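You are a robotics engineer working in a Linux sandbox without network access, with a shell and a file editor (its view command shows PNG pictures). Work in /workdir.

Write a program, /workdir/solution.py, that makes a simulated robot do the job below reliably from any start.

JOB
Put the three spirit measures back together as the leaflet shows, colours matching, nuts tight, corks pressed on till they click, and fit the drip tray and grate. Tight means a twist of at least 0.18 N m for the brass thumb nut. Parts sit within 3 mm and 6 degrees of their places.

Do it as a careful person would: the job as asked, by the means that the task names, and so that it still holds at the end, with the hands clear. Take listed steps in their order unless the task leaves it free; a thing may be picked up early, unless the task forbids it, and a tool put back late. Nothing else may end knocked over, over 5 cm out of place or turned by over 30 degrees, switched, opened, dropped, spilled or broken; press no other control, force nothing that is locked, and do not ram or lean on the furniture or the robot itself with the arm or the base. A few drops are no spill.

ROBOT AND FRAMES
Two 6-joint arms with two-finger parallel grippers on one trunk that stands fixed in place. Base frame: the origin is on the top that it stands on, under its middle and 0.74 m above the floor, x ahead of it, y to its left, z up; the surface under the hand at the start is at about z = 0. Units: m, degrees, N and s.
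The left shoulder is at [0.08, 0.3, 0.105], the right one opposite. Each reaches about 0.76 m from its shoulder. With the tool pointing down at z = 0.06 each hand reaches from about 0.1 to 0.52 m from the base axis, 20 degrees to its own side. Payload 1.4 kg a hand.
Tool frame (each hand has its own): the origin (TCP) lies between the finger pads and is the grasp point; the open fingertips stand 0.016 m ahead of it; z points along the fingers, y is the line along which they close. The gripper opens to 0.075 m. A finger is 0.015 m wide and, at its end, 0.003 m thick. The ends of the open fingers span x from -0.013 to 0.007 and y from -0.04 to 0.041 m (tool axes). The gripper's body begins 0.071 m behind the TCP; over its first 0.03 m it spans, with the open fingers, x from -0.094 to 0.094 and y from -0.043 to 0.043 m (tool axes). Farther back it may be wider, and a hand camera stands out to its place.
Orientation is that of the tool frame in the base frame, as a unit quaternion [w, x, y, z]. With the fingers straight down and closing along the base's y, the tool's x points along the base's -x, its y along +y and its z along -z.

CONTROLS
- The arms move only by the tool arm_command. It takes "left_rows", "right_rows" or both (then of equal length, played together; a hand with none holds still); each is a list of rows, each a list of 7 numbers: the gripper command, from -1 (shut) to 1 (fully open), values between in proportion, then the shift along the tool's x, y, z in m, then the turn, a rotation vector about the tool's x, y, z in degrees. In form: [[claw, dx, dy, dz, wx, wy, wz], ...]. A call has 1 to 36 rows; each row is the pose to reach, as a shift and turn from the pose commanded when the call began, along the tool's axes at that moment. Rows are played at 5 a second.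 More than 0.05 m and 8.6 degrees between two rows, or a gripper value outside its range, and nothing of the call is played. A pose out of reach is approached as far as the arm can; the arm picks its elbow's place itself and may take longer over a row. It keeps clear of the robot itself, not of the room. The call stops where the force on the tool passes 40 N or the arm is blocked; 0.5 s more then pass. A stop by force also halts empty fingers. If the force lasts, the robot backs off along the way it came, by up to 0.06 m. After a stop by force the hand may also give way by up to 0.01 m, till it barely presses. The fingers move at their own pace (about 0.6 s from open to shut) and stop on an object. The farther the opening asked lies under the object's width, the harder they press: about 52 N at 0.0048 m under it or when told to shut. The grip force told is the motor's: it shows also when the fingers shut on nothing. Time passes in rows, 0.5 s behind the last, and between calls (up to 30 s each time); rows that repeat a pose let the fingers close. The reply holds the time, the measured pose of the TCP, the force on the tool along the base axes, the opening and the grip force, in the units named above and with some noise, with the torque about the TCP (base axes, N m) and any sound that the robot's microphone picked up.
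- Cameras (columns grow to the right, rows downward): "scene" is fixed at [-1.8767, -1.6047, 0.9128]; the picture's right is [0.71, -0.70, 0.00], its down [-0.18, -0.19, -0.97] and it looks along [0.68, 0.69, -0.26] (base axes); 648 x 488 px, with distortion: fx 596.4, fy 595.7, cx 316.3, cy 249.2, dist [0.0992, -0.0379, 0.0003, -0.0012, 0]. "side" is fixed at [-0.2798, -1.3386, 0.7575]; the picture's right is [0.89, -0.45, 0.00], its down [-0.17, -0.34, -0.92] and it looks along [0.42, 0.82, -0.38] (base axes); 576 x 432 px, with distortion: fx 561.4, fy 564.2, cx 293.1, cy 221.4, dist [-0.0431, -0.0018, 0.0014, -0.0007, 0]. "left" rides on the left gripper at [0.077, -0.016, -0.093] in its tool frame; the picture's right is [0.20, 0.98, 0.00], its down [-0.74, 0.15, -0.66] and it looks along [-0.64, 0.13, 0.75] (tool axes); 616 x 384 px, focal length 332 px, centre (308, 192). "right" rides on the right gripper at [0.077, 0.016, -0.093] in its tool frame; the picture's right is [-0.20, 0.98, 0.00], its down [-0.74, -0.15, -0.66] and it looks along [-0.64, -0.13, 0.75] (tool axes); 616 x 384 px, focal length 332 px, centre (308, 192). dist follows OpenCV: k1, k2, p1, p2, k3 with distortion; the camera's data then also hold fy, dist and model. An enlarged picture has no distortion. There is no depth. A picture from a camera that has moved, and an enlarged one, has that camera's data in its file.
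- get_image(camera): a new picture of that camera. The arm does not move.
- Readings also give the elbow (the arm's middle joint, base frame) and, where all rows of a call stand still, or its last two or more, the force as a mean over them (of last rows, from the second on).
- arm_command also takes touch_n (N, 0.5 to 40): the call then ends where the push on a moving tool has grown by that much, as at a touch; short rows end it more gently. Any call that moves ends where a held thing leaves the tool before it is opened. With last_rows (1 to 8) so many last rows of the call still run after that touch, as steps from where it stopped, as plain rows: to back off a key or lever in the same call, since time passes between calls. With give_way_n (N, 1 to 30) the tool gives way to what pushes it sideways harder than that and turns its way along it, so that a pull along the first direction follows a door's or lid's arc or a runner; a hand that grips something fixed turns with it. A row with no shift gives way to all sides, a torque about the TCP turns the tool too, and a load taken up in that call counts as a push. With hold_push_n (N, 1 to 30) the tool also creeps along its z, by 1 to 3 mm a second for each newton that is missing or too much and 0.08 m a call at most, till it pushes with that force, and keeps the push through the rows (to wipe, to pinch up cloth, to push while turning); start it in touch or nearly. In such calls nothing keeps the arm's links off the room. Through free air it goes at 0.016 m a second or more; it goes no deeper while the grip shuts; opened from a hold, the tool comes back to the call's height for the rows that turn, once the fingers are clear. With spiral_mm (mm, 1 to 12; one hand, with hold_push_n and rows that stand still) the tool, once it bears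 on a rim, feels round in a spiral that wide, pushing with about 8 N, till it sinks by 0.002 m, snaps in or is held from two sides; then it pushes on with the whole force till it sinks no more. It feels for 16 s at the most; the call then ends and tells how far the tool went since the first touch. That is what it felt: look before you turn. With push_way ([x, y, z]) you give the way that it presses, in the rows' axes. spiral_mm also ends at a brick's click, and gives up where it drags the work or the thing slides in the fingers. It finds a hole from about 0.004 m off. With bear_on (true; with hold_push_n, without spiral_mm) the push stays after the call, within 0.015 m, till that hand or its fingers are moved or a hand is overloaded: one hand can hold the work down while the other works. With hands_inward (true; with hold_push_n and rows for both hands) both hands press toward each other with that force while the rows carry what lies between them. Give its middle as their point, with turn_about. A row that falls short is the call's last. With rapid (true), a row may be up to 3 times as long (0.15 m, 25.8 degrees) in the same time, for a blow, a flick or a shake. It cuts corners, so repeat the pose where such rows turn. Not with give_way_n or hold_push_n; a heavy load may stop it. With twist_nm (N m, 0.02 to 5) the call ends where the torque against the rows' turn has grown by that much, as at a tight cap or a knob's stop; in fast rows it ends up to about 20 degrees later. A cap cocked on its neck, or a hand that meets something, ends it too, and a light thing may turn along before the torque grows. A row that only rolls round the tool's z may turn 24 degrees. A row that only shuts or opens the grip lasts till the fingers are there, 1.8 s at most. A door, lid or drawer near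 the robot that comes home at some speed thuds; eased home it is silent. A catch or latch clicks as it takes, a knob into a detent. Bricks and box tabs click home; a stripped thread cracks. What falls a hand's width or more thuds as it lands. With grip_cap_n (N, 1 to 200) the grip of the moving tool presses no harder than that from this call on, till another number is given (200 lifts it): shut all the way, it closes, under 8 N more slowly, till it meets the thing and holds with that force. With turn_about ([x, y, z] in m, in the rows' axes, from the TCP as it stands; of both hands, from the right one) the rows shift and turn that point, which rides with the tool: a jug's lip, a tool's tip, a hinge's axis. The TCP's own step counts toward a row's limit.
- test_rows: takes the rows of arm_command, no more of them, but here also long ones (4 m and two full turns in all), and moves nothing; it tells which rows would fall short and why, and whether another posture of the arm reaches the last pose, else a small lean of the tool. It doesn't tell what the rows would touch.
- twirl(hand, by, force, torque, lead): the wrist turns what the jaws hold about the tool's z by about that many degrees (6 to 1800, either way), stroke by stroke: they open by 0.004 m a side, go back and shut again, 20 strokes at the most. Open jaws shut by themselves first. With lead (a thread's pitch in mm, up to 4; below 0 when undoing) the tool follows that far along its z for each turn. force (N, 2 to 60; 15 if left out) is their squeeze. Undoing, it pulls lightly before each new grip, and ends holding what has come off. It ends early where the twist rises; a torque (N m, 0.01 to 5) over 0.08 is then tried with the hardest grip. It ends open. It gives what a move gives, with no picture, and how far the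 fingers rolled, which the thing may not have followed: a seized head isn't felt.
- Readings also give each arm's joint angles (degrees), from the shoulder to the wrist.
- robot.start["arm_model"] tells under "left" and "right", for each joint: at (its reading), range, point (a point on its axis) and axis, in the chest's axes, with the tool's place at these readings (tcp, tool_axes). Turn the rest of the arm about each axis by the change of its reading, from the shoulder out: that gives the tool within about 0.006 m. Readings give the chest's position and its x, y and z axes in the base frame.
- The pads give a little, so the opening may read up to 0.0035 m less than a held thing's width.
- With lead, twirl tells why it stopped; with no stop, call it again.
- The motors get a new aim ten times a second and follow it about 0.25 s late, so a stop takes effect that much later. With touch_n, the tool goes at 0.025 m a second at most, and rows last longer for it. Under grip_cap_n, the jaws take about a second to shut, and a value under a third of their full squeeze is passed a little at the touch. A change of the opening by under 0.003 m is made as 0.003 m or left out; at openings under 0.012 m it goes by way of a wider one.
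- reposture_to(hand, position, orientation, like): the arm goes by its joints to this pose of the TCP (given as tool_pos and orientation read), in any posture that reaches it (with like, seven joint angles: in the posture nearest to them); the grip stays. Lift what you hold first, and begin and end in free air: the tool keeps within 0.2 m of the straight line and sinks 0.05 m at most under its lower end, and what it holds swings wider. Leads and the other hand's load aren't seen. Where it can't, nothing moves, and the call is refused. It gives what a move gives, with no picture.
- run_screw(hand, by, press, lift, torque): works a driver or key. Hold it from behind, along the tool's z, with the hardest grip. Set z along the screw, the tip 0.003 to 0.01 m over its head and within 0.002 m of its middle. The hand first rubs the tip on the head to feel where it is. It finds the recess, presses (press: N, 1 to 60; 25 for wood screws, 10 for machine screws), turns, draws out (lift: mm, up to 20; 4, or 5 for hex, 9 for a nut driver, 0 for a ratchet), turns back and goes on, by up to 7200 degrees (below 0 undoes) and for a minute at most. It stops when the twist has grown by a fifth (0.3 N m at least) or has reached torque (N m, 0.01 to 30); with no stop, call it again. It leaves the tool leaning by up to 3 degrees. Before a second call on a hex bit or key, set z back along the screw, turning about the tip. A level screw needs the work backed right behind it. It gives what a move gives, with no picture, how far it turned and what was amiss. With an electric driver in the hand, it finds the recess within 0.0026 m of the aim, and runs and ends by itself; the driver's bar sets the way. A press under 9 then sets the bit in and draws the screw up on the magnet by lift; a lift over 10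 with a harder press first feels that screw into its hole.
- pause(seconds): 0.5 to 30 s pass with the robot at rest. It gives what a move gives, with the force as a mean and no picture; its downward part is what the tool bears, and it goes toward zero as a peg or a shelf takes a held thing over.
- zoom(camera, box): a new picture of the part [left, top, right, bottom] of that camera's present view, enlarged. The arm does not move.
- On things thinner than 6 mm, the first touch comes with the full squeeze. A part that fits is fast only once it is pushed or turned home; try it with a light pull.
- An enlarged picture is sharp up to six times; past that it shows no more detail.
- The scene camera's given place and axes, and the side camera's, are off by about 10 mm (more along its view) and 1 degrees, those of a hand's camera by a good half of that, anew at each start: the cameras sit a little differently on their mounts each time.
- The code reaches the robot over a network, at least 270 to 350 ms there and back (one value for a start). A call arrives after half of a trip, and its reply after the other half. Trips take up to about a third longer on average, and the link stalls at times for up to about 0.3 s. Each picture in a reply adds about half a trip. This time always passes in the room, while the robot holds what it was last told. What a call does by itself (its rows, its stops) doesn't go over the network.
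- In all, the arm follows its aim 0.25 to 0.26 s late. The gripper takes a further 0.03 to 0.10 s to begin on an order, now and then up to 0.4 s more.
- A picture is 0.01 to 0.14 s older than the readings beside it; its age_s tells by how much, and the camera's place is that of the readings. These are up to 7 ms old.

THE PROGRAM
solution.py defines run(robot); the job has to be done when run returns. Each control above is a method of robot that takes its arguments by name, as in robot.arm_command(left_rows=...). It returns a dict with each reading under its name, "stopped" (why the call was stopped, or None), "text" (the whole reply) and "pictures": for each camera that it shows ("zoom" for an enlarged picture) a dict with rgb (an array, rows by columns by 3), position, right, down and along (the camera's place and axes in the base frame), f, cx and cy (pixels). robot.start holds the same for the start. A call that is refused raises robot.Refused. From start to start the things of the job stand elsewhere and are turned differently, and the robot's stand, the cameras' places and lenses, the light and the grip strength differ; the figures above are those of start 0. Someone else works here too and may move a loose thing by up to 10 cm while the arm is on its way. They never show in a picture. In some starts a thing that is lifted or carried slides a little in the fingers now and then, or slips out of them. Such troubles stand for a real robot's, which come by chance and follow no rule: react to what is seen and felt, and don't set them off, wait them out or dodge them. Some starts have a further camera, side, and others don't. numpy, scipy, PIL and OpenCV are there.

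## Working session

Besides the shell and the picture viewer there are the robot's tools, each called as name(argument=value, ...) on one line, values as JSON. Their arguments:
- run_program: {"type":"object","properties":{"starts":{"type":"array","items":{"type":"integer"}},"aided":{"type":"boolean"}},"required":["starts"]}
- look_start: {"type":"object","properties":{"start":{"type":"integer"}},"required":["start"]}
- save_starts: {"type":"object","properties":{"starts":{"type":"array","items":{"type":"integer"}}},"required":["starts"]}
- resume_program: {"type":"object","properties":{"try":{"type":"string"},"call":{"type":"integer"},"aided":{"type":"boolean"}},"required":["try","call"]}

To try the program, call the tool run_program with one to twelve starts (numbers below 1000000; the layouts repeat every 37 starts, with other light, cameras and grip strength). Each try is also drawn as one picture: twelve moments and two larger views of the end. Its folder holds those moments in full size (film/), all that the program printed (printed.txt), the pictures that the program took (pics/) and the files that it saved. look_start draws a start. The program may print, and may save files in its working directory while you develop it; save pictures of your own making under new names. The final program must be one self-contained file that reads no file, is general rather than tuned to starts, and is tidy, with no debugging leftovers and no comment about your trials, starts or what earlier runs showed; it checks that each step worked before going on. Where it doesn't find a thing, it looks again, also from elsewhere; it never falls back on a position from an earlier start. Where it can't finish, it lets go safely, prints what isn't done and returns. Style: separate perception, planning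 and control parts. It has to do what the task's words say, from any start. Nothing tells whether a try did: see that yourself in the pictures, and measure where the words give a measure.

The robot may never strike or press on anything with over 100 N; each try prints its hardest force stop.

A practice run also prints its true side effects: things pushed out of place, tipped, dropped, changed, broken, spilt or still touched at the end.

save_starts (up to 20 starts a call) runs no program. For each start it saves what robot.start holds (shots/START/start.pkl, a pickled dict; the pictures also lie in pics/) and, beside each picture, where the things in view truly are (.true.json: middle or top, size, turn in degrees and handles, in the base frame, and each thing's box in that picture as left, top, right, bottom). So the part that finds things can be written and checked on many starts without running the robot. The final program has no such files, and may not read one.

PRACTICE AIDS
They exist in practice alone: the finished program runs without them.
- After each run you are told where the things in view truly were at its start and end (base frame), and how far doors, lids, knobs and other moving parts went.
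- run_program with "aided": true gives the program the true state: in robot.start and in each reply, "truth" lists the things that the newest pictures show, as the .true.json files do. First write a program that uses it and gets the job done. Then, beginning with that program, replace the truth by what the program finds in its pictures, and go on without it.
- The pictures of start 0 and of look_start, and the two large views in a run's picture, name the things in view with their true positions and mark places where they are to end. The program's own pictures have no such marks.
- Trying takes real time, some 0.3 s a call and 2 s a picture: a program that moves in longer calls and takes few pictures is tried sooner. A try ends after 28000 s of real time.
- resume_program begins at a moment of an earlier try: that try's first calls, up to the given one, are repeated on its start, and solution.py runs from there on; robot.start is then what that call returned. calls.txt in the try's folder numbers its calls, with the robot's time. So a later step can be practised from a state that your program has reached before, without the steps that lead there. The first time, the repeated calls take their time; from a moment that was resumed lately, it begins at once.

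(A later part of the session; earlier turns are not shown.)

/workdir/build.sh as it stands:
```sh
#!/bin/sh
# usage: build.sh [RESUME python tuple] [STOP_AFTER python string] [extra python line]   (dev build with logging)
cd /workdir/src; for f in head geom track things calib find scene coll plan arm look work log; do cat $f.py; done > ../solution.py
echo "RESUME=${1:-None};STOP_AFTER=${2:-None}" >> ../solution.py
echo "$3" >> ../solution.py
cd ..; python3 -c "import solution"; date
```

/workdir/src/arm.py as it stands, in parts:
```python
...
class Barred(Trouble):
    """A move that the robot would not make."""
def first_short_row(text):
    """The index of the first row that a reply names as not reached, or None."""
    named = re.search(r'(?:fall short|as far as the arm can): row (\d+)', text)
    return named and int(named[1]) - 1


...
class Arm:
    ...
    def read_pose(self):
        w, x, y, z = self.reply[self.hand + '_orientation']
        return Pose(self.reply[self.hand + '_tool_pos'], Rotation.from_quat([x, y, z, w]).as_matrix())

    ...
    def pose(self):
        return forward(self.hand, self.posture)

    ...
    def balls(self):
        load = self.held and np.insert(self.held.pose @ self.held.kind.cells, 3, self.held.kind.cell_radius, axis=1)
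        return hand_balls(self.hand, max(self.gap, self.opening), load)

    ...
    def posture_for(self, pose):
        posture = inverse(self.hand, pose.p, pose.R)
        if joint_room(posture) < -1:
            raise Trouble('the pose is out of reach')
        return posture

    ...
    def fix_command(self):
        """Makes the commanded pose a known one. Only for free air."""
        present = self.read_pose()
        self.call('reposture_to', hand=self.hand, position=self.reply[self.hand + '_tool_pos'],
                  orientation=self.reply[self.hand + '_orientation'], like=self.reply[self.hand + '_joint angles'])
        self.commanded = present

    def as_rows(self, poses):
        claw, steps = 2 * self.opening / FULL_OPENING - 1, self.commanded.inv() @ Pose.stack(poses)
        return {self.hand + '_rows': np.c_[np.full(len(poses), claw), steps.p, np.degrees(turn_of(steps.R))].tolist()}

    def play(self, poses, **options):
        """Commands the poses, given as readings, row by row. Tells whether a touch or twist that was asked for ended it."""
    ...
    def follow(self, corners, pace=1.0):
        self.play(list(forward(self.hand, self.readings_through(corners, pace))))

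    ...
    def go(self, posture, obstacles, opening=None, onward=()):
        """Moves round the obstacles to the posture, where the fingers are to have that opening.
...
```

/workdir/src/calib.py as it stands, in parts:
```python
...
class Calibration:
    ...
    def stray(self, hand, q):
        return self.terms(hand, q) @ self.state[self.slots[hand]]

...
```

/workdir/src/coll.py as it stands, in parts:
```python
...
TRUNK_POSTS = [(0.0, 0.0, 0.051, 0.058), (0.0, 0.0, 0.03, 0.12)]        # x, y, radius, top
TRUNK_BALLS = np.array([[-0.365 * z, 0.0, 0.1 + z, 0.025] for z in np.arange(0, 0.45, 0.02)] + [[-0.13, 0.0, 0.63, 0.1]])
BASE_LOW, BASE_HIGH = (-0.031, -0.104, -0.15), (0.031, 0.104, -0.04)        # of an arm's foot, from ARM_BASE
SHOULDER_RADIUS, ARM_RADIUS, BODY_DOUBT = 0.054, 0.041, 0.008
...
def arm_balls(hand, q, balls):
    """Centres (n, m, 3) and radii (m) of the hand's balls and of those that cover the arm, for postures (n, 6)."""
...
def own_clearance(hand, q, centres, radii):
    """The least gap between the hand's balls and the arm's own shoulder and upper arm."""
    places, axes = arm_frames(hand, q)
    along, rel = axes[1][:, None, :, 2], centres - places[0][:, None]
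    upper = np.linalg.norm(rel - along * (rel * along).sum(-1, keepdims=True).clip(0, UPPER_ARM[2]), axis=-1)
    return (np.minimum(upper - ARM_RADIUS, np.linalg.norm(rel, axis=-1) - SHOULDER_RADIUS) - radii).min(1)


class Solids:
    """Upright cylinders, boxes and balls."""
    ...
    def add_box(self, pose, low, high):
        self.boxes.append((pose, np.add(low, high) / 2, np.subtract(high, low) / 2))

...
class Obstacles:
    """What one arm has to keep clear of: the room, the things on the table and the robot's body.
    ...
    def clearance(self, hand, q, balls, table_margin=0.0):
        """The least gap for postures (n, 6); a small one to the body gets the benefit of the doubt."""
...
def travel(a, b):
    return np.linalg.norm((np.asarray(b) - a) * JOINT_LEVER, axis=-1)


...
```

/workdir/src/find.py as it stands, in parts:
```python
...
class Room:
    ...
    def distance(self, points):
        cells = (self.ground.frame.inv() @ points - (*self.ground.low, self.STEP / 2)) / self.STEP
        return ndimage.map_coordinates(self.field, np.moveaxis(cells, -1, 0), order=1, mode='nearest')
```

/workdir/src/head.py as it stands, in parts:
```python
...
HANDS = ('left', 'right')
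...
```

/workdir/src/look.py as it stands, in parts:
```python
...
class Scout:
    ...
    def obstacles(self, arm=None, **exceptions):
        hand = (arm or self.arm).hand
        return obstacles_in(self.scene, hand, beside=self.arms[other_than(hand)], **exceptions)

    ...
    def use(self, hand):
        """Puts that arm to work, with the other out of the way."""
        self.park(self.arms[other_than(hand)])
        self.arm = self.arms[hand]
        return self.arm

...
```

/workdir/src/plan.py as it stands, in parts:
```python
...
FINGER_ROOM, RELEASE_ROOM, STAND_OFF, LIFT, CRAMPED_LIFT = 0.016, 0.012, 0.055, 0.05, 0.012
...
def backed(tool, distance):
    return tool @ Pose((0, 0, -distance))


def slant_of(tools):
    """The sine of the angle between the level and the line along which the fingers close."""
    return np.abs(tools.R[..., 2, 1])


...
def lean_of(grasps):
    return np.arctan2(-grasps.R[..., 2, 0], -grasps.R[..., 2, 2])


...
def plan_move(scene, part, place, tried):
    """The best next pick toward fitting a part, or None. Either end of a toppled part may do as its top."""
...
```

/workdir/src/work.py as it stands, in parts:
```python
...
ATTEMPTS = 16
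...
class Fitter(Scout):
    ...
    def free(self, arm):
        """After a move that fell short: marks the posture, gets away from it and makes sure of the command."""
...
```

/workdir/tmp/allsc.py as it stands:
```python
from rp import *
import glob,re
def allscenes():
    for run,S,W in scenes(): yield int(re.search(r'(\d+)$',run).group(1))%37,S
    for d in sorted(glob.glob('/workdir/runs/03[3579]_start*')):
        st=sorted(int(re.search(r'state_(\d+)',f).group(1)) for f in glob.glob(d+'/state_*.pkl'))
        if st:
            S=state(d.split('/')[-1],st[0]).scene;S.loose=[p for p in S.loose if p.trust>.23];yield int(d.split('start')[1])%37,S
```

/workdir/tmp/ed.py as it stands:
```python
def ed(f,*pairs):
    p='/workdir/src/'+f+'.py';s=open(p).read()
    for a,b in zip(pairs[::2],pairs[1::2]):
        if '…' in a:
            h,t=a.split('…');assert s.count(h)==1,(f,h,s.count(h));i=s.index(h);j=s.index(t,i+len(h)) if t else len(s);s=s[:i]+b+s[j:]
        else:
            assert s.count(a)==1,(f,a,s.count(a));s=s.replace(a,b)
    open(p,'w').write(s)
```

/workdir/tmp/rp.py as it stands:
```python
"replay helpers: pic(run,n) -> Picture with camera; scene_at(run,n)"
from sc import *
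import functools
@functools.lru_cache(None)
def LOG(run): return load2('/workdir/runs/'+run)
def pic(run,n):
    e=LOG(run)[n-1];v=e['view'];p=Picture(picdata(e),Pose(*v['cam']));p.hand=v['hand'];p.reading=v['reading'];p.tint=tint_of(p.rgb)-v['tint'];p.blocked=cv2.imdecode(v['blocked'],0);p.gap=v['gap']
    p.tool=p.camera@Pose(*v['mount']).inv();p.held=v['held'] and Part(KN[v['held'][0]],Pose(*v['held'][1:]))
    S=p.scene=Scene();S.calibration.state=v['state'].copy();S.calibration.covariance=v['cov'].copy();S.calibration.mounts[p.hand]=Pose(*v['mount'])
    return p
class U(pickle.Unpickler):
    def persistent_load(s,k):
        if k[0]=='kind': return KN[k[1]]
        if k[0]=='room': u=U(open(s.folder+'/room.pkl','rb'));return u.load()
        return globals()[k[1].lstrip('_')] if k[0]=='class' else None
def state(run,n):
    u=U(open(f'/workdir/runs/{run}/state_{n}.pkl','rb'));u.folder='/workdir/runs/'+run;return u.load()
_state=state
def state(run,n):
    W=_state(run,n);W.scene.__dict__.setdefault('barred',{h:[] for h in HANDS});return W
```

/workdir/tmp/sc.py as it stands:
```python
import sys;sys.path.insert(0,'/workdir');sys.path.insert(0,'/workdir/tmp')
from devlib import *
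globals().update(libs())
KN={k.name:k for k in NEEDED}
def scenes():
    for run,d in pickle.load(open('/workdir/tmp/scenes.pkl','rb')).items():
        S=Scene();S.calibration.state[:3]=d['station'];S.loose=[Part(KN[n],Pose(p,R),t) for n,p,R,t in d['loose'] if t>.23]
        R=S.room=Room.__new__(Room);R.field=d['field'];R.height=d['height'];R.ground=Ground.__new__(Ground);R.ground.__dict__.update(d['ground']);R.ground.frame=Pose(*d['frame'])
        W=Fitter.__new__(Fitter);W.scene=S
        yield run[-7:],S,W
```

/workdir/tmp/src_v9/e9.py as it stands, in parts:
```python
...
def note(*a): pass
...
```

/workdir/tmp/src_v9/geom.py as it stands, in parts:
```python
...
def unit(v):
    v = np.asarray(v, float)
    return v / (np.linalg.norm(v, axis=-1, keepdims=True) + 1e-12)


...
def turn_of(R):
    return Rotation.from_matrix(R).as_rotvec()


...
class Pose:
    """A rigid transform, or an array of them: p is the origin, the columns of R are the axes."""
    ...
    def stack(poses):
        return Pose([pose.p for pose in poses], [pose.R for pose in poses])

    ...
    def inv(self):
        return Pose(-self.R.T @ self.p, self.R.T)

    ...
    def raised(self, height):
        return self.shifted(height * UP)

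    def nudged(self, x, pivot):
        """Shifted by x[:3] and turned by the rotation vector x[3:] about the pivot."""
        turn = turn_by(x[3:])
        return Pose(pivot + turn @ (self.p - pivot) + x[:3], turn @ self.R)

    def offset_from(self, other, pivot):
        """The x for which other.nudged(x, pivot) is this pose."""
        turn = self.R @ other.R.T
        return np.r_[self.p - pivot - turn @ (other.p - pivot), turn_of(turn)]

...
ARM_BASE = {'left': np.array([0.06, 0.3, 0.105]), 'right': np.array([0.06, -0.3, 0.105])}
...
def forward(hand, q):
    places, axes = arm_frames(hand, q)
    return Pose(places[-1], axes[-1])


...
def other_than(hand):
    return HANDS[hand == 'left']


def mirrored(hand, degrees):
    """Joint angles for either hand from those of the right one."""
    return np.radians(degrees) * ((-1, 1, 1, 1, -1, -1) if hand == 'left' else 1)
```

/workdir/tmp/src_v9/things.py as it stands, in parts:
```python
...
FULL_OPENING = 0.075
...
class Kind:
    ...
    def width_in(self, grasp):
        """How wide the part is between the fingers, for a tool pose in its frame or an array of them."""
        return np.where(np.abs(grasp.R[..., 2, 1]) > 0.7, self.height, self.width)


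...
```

```bash
cd /workdir/tmp; ls ../runs/038_start40/*.pkl; cat > tr3.py <<'E'
from rp import *
np.set_printoptions(precision=1,suppress=True,linewidth=200)
import glob
for run in ('038_start40','038_start66','038_start62','038_start63'):
  ns=sorted(int(f.split('_')[-1][:-4]) for f in glob.glob('/workdir/runs/%s/state_*.pkl'%run))
  if not ns: continue
  W=state(run,ns[-1]); c=W.scene.calibration
  for hand in HANDS:
    print(run,hand,np.degrees(c.state[c.slots[hand]][:6]))
    for d in ([131.5,3.1,27.2,61,-40,91.9],[129.6,-13.3,59.3,11,-32.6,39.7],[129.9,17.9,22.6,57.1,-13,-59.2],[124.2,2.6,29.9,52,-2.5,-65.9]):
        q=mirrored(hand,d); s=c.stray(hand,q); k=c.state[c.slots[hand]][:6]; f=c.stray(hand,mirrored(hand,(130,10,30,50,0,0)))
        print('   ',(forward(hand,q).p-forward(hand,q-s).p)*1000,(forward(hand,q-k).p-forward(hand,q-s).p)*1000,(forward(hand,q-f).p-forward(hand,q-s).p)*1000)
E
OMP_NUM_THREADS=1 python3 tr3.py
```

```text
../runs/038_start40/log.pkl
../runs/038_start40/room.pkl
../runs/038_start40/state_244.pkl
../runs/038_start40/state_285.pkl
../runs/038_start40/state_362.pkl
../runs/038_start40/state_414.pkl
../runs/038_start40/state_479.pkl
../runs/038_start40/state_90.pkl
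038_start40 left [ 1.4  0.3  0.1  1.6 -0.4  2.4]
    [ 9.2  7.5 -8.4] [-2.3  3.2 -5.9] [-2.4  1.9 -1.2]
    [ 11.6   7.2 -11.2] [ 0.1  4.2 -6. ] [-1.   1.4 -1.3]
    [11.1  2.9 -5.1] [ 1.   1.3 -4.2] [ 0.1 -1.3  0.1]
    [10.3  3.7 -6.6] [ 1.   1.6 -4.4] [ 0.4 -0.8  0.7]
038_start40 right [ 1.8  0.3  0.1 -1.7 -1.1  3.2]
    [-12.9   2.6  -6.4] [-2.  -2.1 -5.5] [-3.1 -1.3 -1.4]
    [-10.   -1.2  -4. ] [ 0.5 -3.3 -5.7] [-1.5 -0.9 -1. ]
    [-6.6 -0.3 -5.7] [ 2.1 -0.5 -3.8] [0.3 1.6 0.1]
    [-6.  -0.  -5.2] [ 2.  -0.8 -3.9] [0.3 1.2 0.8]
038_start62 left [-1.6  0.   0.1 -2.   0.4 -1. ]
    [-13.   -1.4  -3.4] [-1.6  2.3 -3.1] [-2.1  1.3 -1.1]
    [-10.7  -0.1   0. ] [ 0.1  2.6 -3. ] [-0.9  0.6 -0.1]
    [-9.1 -1.6 -3.5] [ 1.5  0.7 -1.7] [ 0.6 -1.2  0.1]
    [-8.9 -2.7 -2.1] [ 1.2  0.6 -1.9] [ 0.2 -1.5  0.6]
038_start62 right [-1.7  0.3  0.3  1.7 -0.2 -0.3]
    [ 9.9 -4.3 -9.1] [-3.6 -2.1 -7. ] [-2.9 -0.4 -1.3]
    [ 11.9  -5.9 -12.7] [-1.4 -3.6 -7.2] [-1.5 -0.2 -1. ]
    [15.9 -4.  -4.9] [ 2.4 -1.8 -4.5] [2.1 1.7 0.9]
    [15.  -5.  -7.7] [ 2.1 -1.9 -5.2] [2.  1.4 1. ]
038_start63 left [-0.6  0.5  0.3 -0.   1.6  2.2]
    [-0.4  3.5 -6.8] [-3.7  2.3 -4.9] [-3.   1.6 -2. ]
    [ 3.9  5.  -7.8] [-1.1  3.3 -5. ] [-1.3  1.2 -1.7]
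    [ 2.7 -0.9 -4.1] [ 0.5  0.4 -2.7] [ 0.5 -1.5 -0. ]
    [ 2.8 -0.5 -5.4] [ 0.3  0.4 -3. ] [ 0.3 -1.5  0.5]
038_start63 right [ 0.   0.5  0.2  0.9 -0.9  3.7]
    [-0.2 -0.2 -8.2] [-3.3 -0.2 -6.3] [-3.  -0.7 -1.8]
    [  1.7  -3.9 -10.2] [-1.  -1.3 -6.3] [-1.7 -0.2 -1.8]
    [ 7.5 -4.8 -5.2] [ 1.7  0.6 -4.3] [1.2 1.5 0.5]
    [ 7.1 -5.2 -7.5] [ 1.4  0.6 -4.6] [0.9 1.2 0.5]
```

```bash
cd /workdir/tmp; cp -r ../src src_v10; cat > e1.py <<'E'
from ed import ed
ed('arm',
"def dead_band(hand, q):", '''def falls_far_short(text):
    """Whether a reply names a row that is missed by more than the arm's usual play."""
    misses = np.array(re.findall(r'short by ([\\d.]+) m and ([\\d.]+) deg', text), float).reshape(-1, 2)
    return not len(misses) or (misses > (0.005, 3)).any()


def unwound(turns):
    """The same turns, as rotation vectors that do not jump from one to the next at half a turn."""
    turns = np.array(turns)
    for before, turn in zip(turns, turns[1:]):
        turn[:] = min(turn, turn - 2 * np.pi * unit(turn), key=lambda option: np.linalg.norm(option - before))
    return turns


def dead_band(hand, q):''',
"        self.refused = None                 # the posture at which a move has fallen short\n",
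"        self.refused = None                 # the posture at which a move has fallen far short\n"
"        self.adrift = False                 # whether the command is a little off, as a move has fallen just short\n",
"        self.commanded = present\n", "        self.commanded, self.adrift = present, False\n",
"    def as_rows(self, poses):…    def play(", '''    def as_rows(self, poses, written=np.array):
        claw, steps = 2 * self.opening / FULL_OPENING - 1, self.commanded.inv() @ Pose.stack(poses)
        return {self.hand + '_rows': np.c_[np.full(len(poses), claw), steps.p, np.degrees(written(turn_of(steps.R)))].tolist()}

''',
"            short, why = first_short_row…            if why and 'left", '''            short, why = self.fell_short and falls_far_short(self.reply['text']), self.reply['stopped']
            self.commanded = self.read_pose() if why or short else batch[-1]
            self.adrift = (self.adrift or self.fell_short) and not why
            if short:
                self.refused = self.posture
                raise Barred(f'the {self.hand} arm fell short')
''',
"    @property\n    def carried(self):", '''    @property
    def fell_short(self):
        return first_short_row(self.reply['text']) is not None

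    @property
    def carried(self):''',
"self.as_rows(list(forward(self.hand, readings))))['text'])", "self.as_rows(list(forward(self.hand, readings)), unwound))['text'])",
"                self.follow(path[1:])\n", "                self.follow(path[1:])\n                if self.adrift:\n                    self.fix_command()\n                    self.follow([posture])\n",
"            if travel(barred, posture) < travel(barred, self.posture):\n                break\n",
"            if travel(barred, posture) < travel(barred, self.posture):\n                break\n"
"            if path is None and obstacles.clearance(self.hand, self.posture, self.balls)[0] > 0.03:\n                break\n",
"            self.play([self.commanded.nudged(0.85 * miss, pivot + self.commanded.p - self.pose.p)])\n",
"            self.play([self.commanded.nudged(0.85 * miss, pivot + self.commanded.p - self.pose.p)])\n            if self.fell_short:\n                break\n",
)
ed('coll',
"    The body's outline is rough, and the robot…    def from_things", '''    The body's outline is rough, and the robot has the last word on it. It goes by its readings, which lie 'stray'
    behind the true posture; 'barred' holds the postures that it would not take, each with how much too roomy they
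    had seemed."""

    def __init__(self, room, stray, barred):
        self.room, self.stray, self.barred = room, stray, barred
        self.things, self.body = Solids(), Solids(TRUNK_POSTS, TRUNK_BALLS)
        for base in ARM_BASE.values():
            self.body.add_box(Pose(base), BASE_LOW, BASE_HIGH)

''',
"    def gaps(self, hand, q, balls, table_margin=0.0):", '''    def from_body(self, hand, q, balls):
        centres, radii = arm_balls(hand, q, balls)
        return np.minimum((self.body.distance(centres) - radii).min(1), own_clearance(hand, q, centres[:, :len(balls)], balls[:, 3]))

    def gaps(self, hand, q, balls, table_margin=0.0):''',
"        body = np.minimum((self.body.distance(centres) - radii).min(1), own_clearance(hand, q, centres[:, :len(balls)], balls[:, 3]))\n        return things",
'''        body = self.from_body(hand, q - self.stray, balls)
        close = body < 0.035
        if close.any():
            body[close] = np.minimum(body[close], self.from_body(hand, q[close], balls) + BODY_DOUBT / 2)
        return things''',
)
ed('plan',
"PARKED = (-40, -35, 5, 84, 0, 0)\n", "PARKED, BY_THE_TRUNK = (-40, -35, 5, 84, 0, 0), (130, 10, 30, 50, 0, 0)\n",
"    obstacles, station, other = Obstacles(scene.room, scene.barred[hand]), scene.station, other_than(hand)\n",
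"    stray, station, other = scene.calibration.stray(hand, mirrored(hand, BY_THE_TRUNK)), scene.station, other_than(hand)\n"
"    obstacles = Obstacles(scene.room, stray, scene.barred[hand])\n")
ed('calib',"np.arange(-0.021, 0.022, 0.003)","np.arange(-0.027, 0.028, 0.003)")
ed('work',
"    def grip(self, part, move):…        picture, loose =", '''    def approach(self, part, place):
        """Plans a pick and brings the open hand over the part; if the robot will not go there, another. Returns it, or None."""
        for _ in range(ATTEMPTS):
            move = plan_move(self.scene, part, place, self.tried)
            if move is None:
                break
            note('move', part.kind.name, move.hand, 'cost', round(move.cost, 2), 'lean', np.degrees(lean_of(move.grasp)).round(), move.relay and move.relay.p, move.cramped and round(float(slant_of(part.pose @ move.grasp)), 2))
            arm, tool = self.use(move.hand), part.pose @ move.grasp
            self.tried[arm.hand].append(tool)
            try:
                arm.go(arm.posture_for(backed(tool, STAND_OFF)), self.obstacles(), part.kind.width_in(move.grasp) + FINGER_ROOM,
                       [backed(tool, 0.03), tool, tool.raised(move.lift)])
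                return move
            except Barred:
                self.free(arm)
        return None

    def grip(self, part, move):
        """Looks at the part once more and closes the fingers on it."""
        scene, arm, kind = self.scene, self.arm, part.kind
        width = float(kind.width_in(move.grasp))
''',
"            move = plan_move(scene, part, place, self.tried)\n", "            move = self.approach(part, place)\n",
"            note('move', kind.name, move.hand, 'cost'…            self.grip(part, move)", "",
"        move = plan_move(self.scene, level, place, self.tried)\n", "        move = self.approach(level, place)\n",
"        note('retake', part.kind.name, move.hand, round(move.cost, 2), np.degrees(lean_of(move.grasp)).round())\n", "        note('retake')\n",
)
ed('log',"and 'allow a turn' not in l and","and 'allow a turn' not in l and 'every row is in reach' not in l and")
E
python3 e1.py; grep -n "Obstacles(" ../src/*.py *.py | grep -v "^src_v" | head; cd ..; ./build.sh; cd tmp; cat dry.py | head -80; grep -h "short by" ../runs/03*/notes.txt | grep "out of reach" | cut -c1-260 | head -8
```

```text
../src/dev1.py:75:    o=Obstacles()
../src/dev2.py:27:        o=Obstacles(); ST=s.cal.station
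../src/plan.py:30:    obstacles = Obstacles(scene.room, stray, scene.barred[hand])
e1.py:74:"    obstacles, station, other = Obstacles(scene.room, scene.barred[hand]), scene.station, other_than(hand)\n",
e1.py:76:"    obstacles = Obstacles(scene.room, stray, scene.barred[hand])\n")
e2.py:88:ed('plan','obstacles, station, other = Obstacles(scene.room), scene.station, other_than(hand)','obstacles, station, other = Obstacles(scene.room, scene.barred[hand]), scene.station, other_than(hand)',
e_1.py:20:    obstacles, station, other = Obstacles(scene.room), scene.station, other_than(hand)
ln.py:18:            O=Obstacles();O.posts=[(*t[:2],.004,t[2]) for t in tops];d=O.distance(cen[0])-rad
probe_an.py:20:  O={h:obst(h) for h in HANDS};t=Obstacles()
probe_gen.py:8:    t=Obstacles();own=own_clearance(hand,q,c[:,:len(b)],b[:,3])
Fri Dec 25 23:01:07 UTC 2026
"control flow on a kinematic stand-in with perception stubbed out"
import sc,time,traceback
from sc import *
G=Fitter.fit.__globals__
class Fake:
    class Refused(Exception): pass
    def __init__(s):
        s.start=pickle.load(open('/workdir/shots/0/start.pkl','rb'))
        s.o={k:v for k,v in s.start.items() if k!='pictures'};s.o['text']='';s.o['stopped']=None;s.t=0;s.pics=0;s.T={};s.calls=0
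        for h in HANDS: s.put(h,forward(h,mirrored(h,PARKED)))
        s.start=dict(s.o,pictures=s.start['pictures'])
    def put(s,h,T):
        s.T[h]=T;s.o[h+'_tool_pos']=T.p;s.o[h+'_orientation']=Rotation.from_matrix(T.R).as_quat(scalar_first=True)
        q=np.degrees(inverse(h,T.p,T.R));k=side_of(h);s.o[h+'_joint angles']=[k*q[0],q[1],0,q[2]+90,q[3],90-k*q[4],k*q[5]]
    def arm_command(s,**k):
        s.calls+=1
        for h in HANDS:
            if h+'_rows' in k:
                r=np.array(k[h+'_rows']);assert np.isfinite(r).all() and len(r)<=36
                P=[Pose()]+[Pose(x[1:4],turn_by(np.radians(x[4:]))) for x in r]
                for a,b in zip(P,P[1:]):
                    x=b.offset_from(a,a.p);assert np.linalg.norm(x[:3])<.05 and np.degrees(np.linalg.norm(x[3:]))<8.6,x
                s.put(h,s.T[h]@P[-1]);n=len(r);s.o[h+'_finger_gap']=(r[-1,0]+1)*.0375 or s.width
                s.o[h+'_wrist_torque']=[0,0,.5*(s.gap<.0003)]
        s.t+=n*.2+.8;return dict(s.o,pictures={},heard='snap')
    def test_rows(s,**k):
        r=np.array(list(k.values())[0]);assert np.isfinite(r).all() and len(r)<=36;s.calls+=1
        return dict(text='right hand would fall short: row %d, 40 (row'%np.random.randint(1,len(r)+1) if np.random.rand()<float(os.environ.get('P',0)) else 'every row is in reach')
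    def reposture_to(s,**k): return dict(s.o,pictures={})
    def get_image(s,camera): s.pics+=1;return dict(text='',pictures={camera:s.start['pictures'][camera]})
    def zoom(s,camera,box): s.pics+=1;return dict(text='',pictures={'zoom':s.start['pictures'][camera]})
G['dead_band']=lambda h,q:np.zeros(6)
G['fit_part']=lambda p,k,pose,*a,**kw:Part(k,pose,.8)
G['identify']=lambda p,part,kinds:Part(part.kind,part.pose,.8)
G['fit_shape']=lambda ps,sh,g,*a,**k:Fit(g,g.p,np.eye(6),.8,500)
G['seek_long']=lambda ps,k,pose,*a:Part(k,pose,.8)
G['seek_round']=lambda p,k,pose:Part(k,pose,.8)
G['likeness']=lambda *a:.8
Scene.locate_station=lambda *a:True;Scene.take_in=lambda *a:None;Room.take_in=lambda *a:None
_g=Fitter.grip
def grip(w,part,move): F.width=float(part.kind.width_in(move.grasp));_g(w,part,move)
Fitter.grip=grip
_n=Fitter.nut_gap
def ng(w,place,guess): F.gap=_n(w,place,guess);F.width=.025;return F.gap
Fitter.nut_gap=ng
_p=Fitter.put_on
def po(w,place):
    _p(w,place)
_l=Fitter.let_go
def lg(w,**k):
    _l(w,**k)
    for a in w.arms.values(): a.heard=''
Fitter.let_go=lg
G['note']=lambda *a:print('  ',len(W.done),*a) if a[0]=='TROUBLE' or os.environ.get('V') else None
from allsc import allscenes
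for run,S in allscenes():
    run='%02d'%run
    if sys.argv[1:] and run[-2:] not in sys.argv[1:]: continue
    F=Fake();F.gap=1;F.width=0;W=Fitter(F);W.scene=S;t0=time.time()
    c=S.calibration;S.calibration=Calibration();S.calibration.state[:3]=c.state[:3]
    for a in W.arms.values(): a.calibration=S.calibration
    for kind,place in STEPS:
        if not any(p.kind is kind for p in S.loose): S.fitted.append((kind,place));W.done.append(0);continue
        try: W.persist(lambda:W.advance(kind,place),place)
        except Trouble as e: print('gave up',kind.name,place,e);W.arm.held=None;W.troubled=False
        W.done.append(0);F.gap=1;W.tried,S.barred=({h:[] for h in HANDS} for _ in range(2))
    W.finish();print(run,'t',round(F.t),'calls',F.calls,'pics',F.pics,'cpu',round(time.time()-t0))
 154   # left hand out of reach, approached as far as the arm can: row 17 (row 17: joint 4 at its end (1 is at the shoulder); short by 0.011 m and 4.0 degrees)
 125   # left hand out of reach, approached as far as the arm can: row 18 (row 18: the arm can't take that pose from this posture; short by 0.005 m and 3.0 degrees)
 112   # right hand out of reach, approached as far as the arm can: row 1 (row 1: the arm would meet the robot's body; short by 0.005 m and 0.0 degrees)
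 153   # right hand out of reach, approached as far as the arm can: row 1 (row 1: the arm would meet the robot's body; short by 0.018 m and 1.0 degrees)
 154   # right hand out of reach, approached as far as the arm can: row 1 (row 1: the arm would meet the robot's body; short by 0.022 m and 3.0 degrees)
 155   # right hand out of reach, approached as far as the arm can: row 1 (row 1: the arm would meet the robot's body; short by 0.024 m and 3.0 degrees)
 156   # right hand out of reach, approached as far as the arm can: row 1 (row 1: the arm would meet the robot's body; short by 0.025 m and 3.0 degrees)
 157   # right hand out of reach, approached as far as the arm can: row 1 (row 1: the arm would meet the robot's body; short by 0.022 m and 3.0 degrees)
```

```bash
cd /workdir/tmp; cat > e1.py <<'E'
from ed import ed
ed('arm',
"def falls_far_short(text):…def unwound", "",
"            short, why = self.fell_short and…            self.commanded = self.read", '''            miss, why = self.read_pose().offset_from(batch[-1], batch[-1].p), self.reply['stopped']
            short = self.fell_short and np.linalg.norm(miss * np.repeat((1, 0.1), 3)) > 0.009
''')
E
python3 e1.py; cd ..; ./build.sh; cd tmp; cat sc.py | head -20; (OMP_NUM_THREADS=1 timeout 280 python3 dry.py 03 24 25 > d1.txt 2>&1 &  P=0.05 OMP_NUM_THREADS=1 timeout 280 python3 dry.py 26 29 30 > d2.txt 2>&1; wait); cat d1.txt d2.txt | cut -c1-150
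```

```text
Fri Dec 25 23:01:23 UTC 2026
import sys;sys.path.insert(0,'/workdir');sys.path.insert(0,'/workdir/tmp')
from devlib import *
globals().update(libs())
KN={k.name:k for k in NEEDED}
def scenes():
    for run,d in pickle.load(open('/workdir/tmp/scenes.pkl','rb')).items():
        S=Scene();S.calibration.state[:3]=d['station'];S.loose=[Part(KN[n],Pose(p,R),t) for n,p,R,t in d['loose'] if t>.23]
        R=S.room=Room.__new__(Room);R.field=d['field'];R.height=d['height'];R.ground=Ground.__new__(Ground);R.ground.__dict__.update(d['ground']);R.ground.frame=Pose(*d['frame'])
        W=Fitter.__new__(Fitter);W.scene=S
        yield run[-7:],S,W
03 t 1334 calls 767 pics 209 cpu 50
24 t 1185 calls 698 pics 196 cpu 42
25 t 1188 calls 703 pics 196 cpu 37
   7 TROUBLE the left arm has no free way
26 t 1379 calls 800 pics 211 cpu 49
   19 TROUBLE the right arm has no free way
30 t 1404 calls 795 pics 213 cpu 50
```

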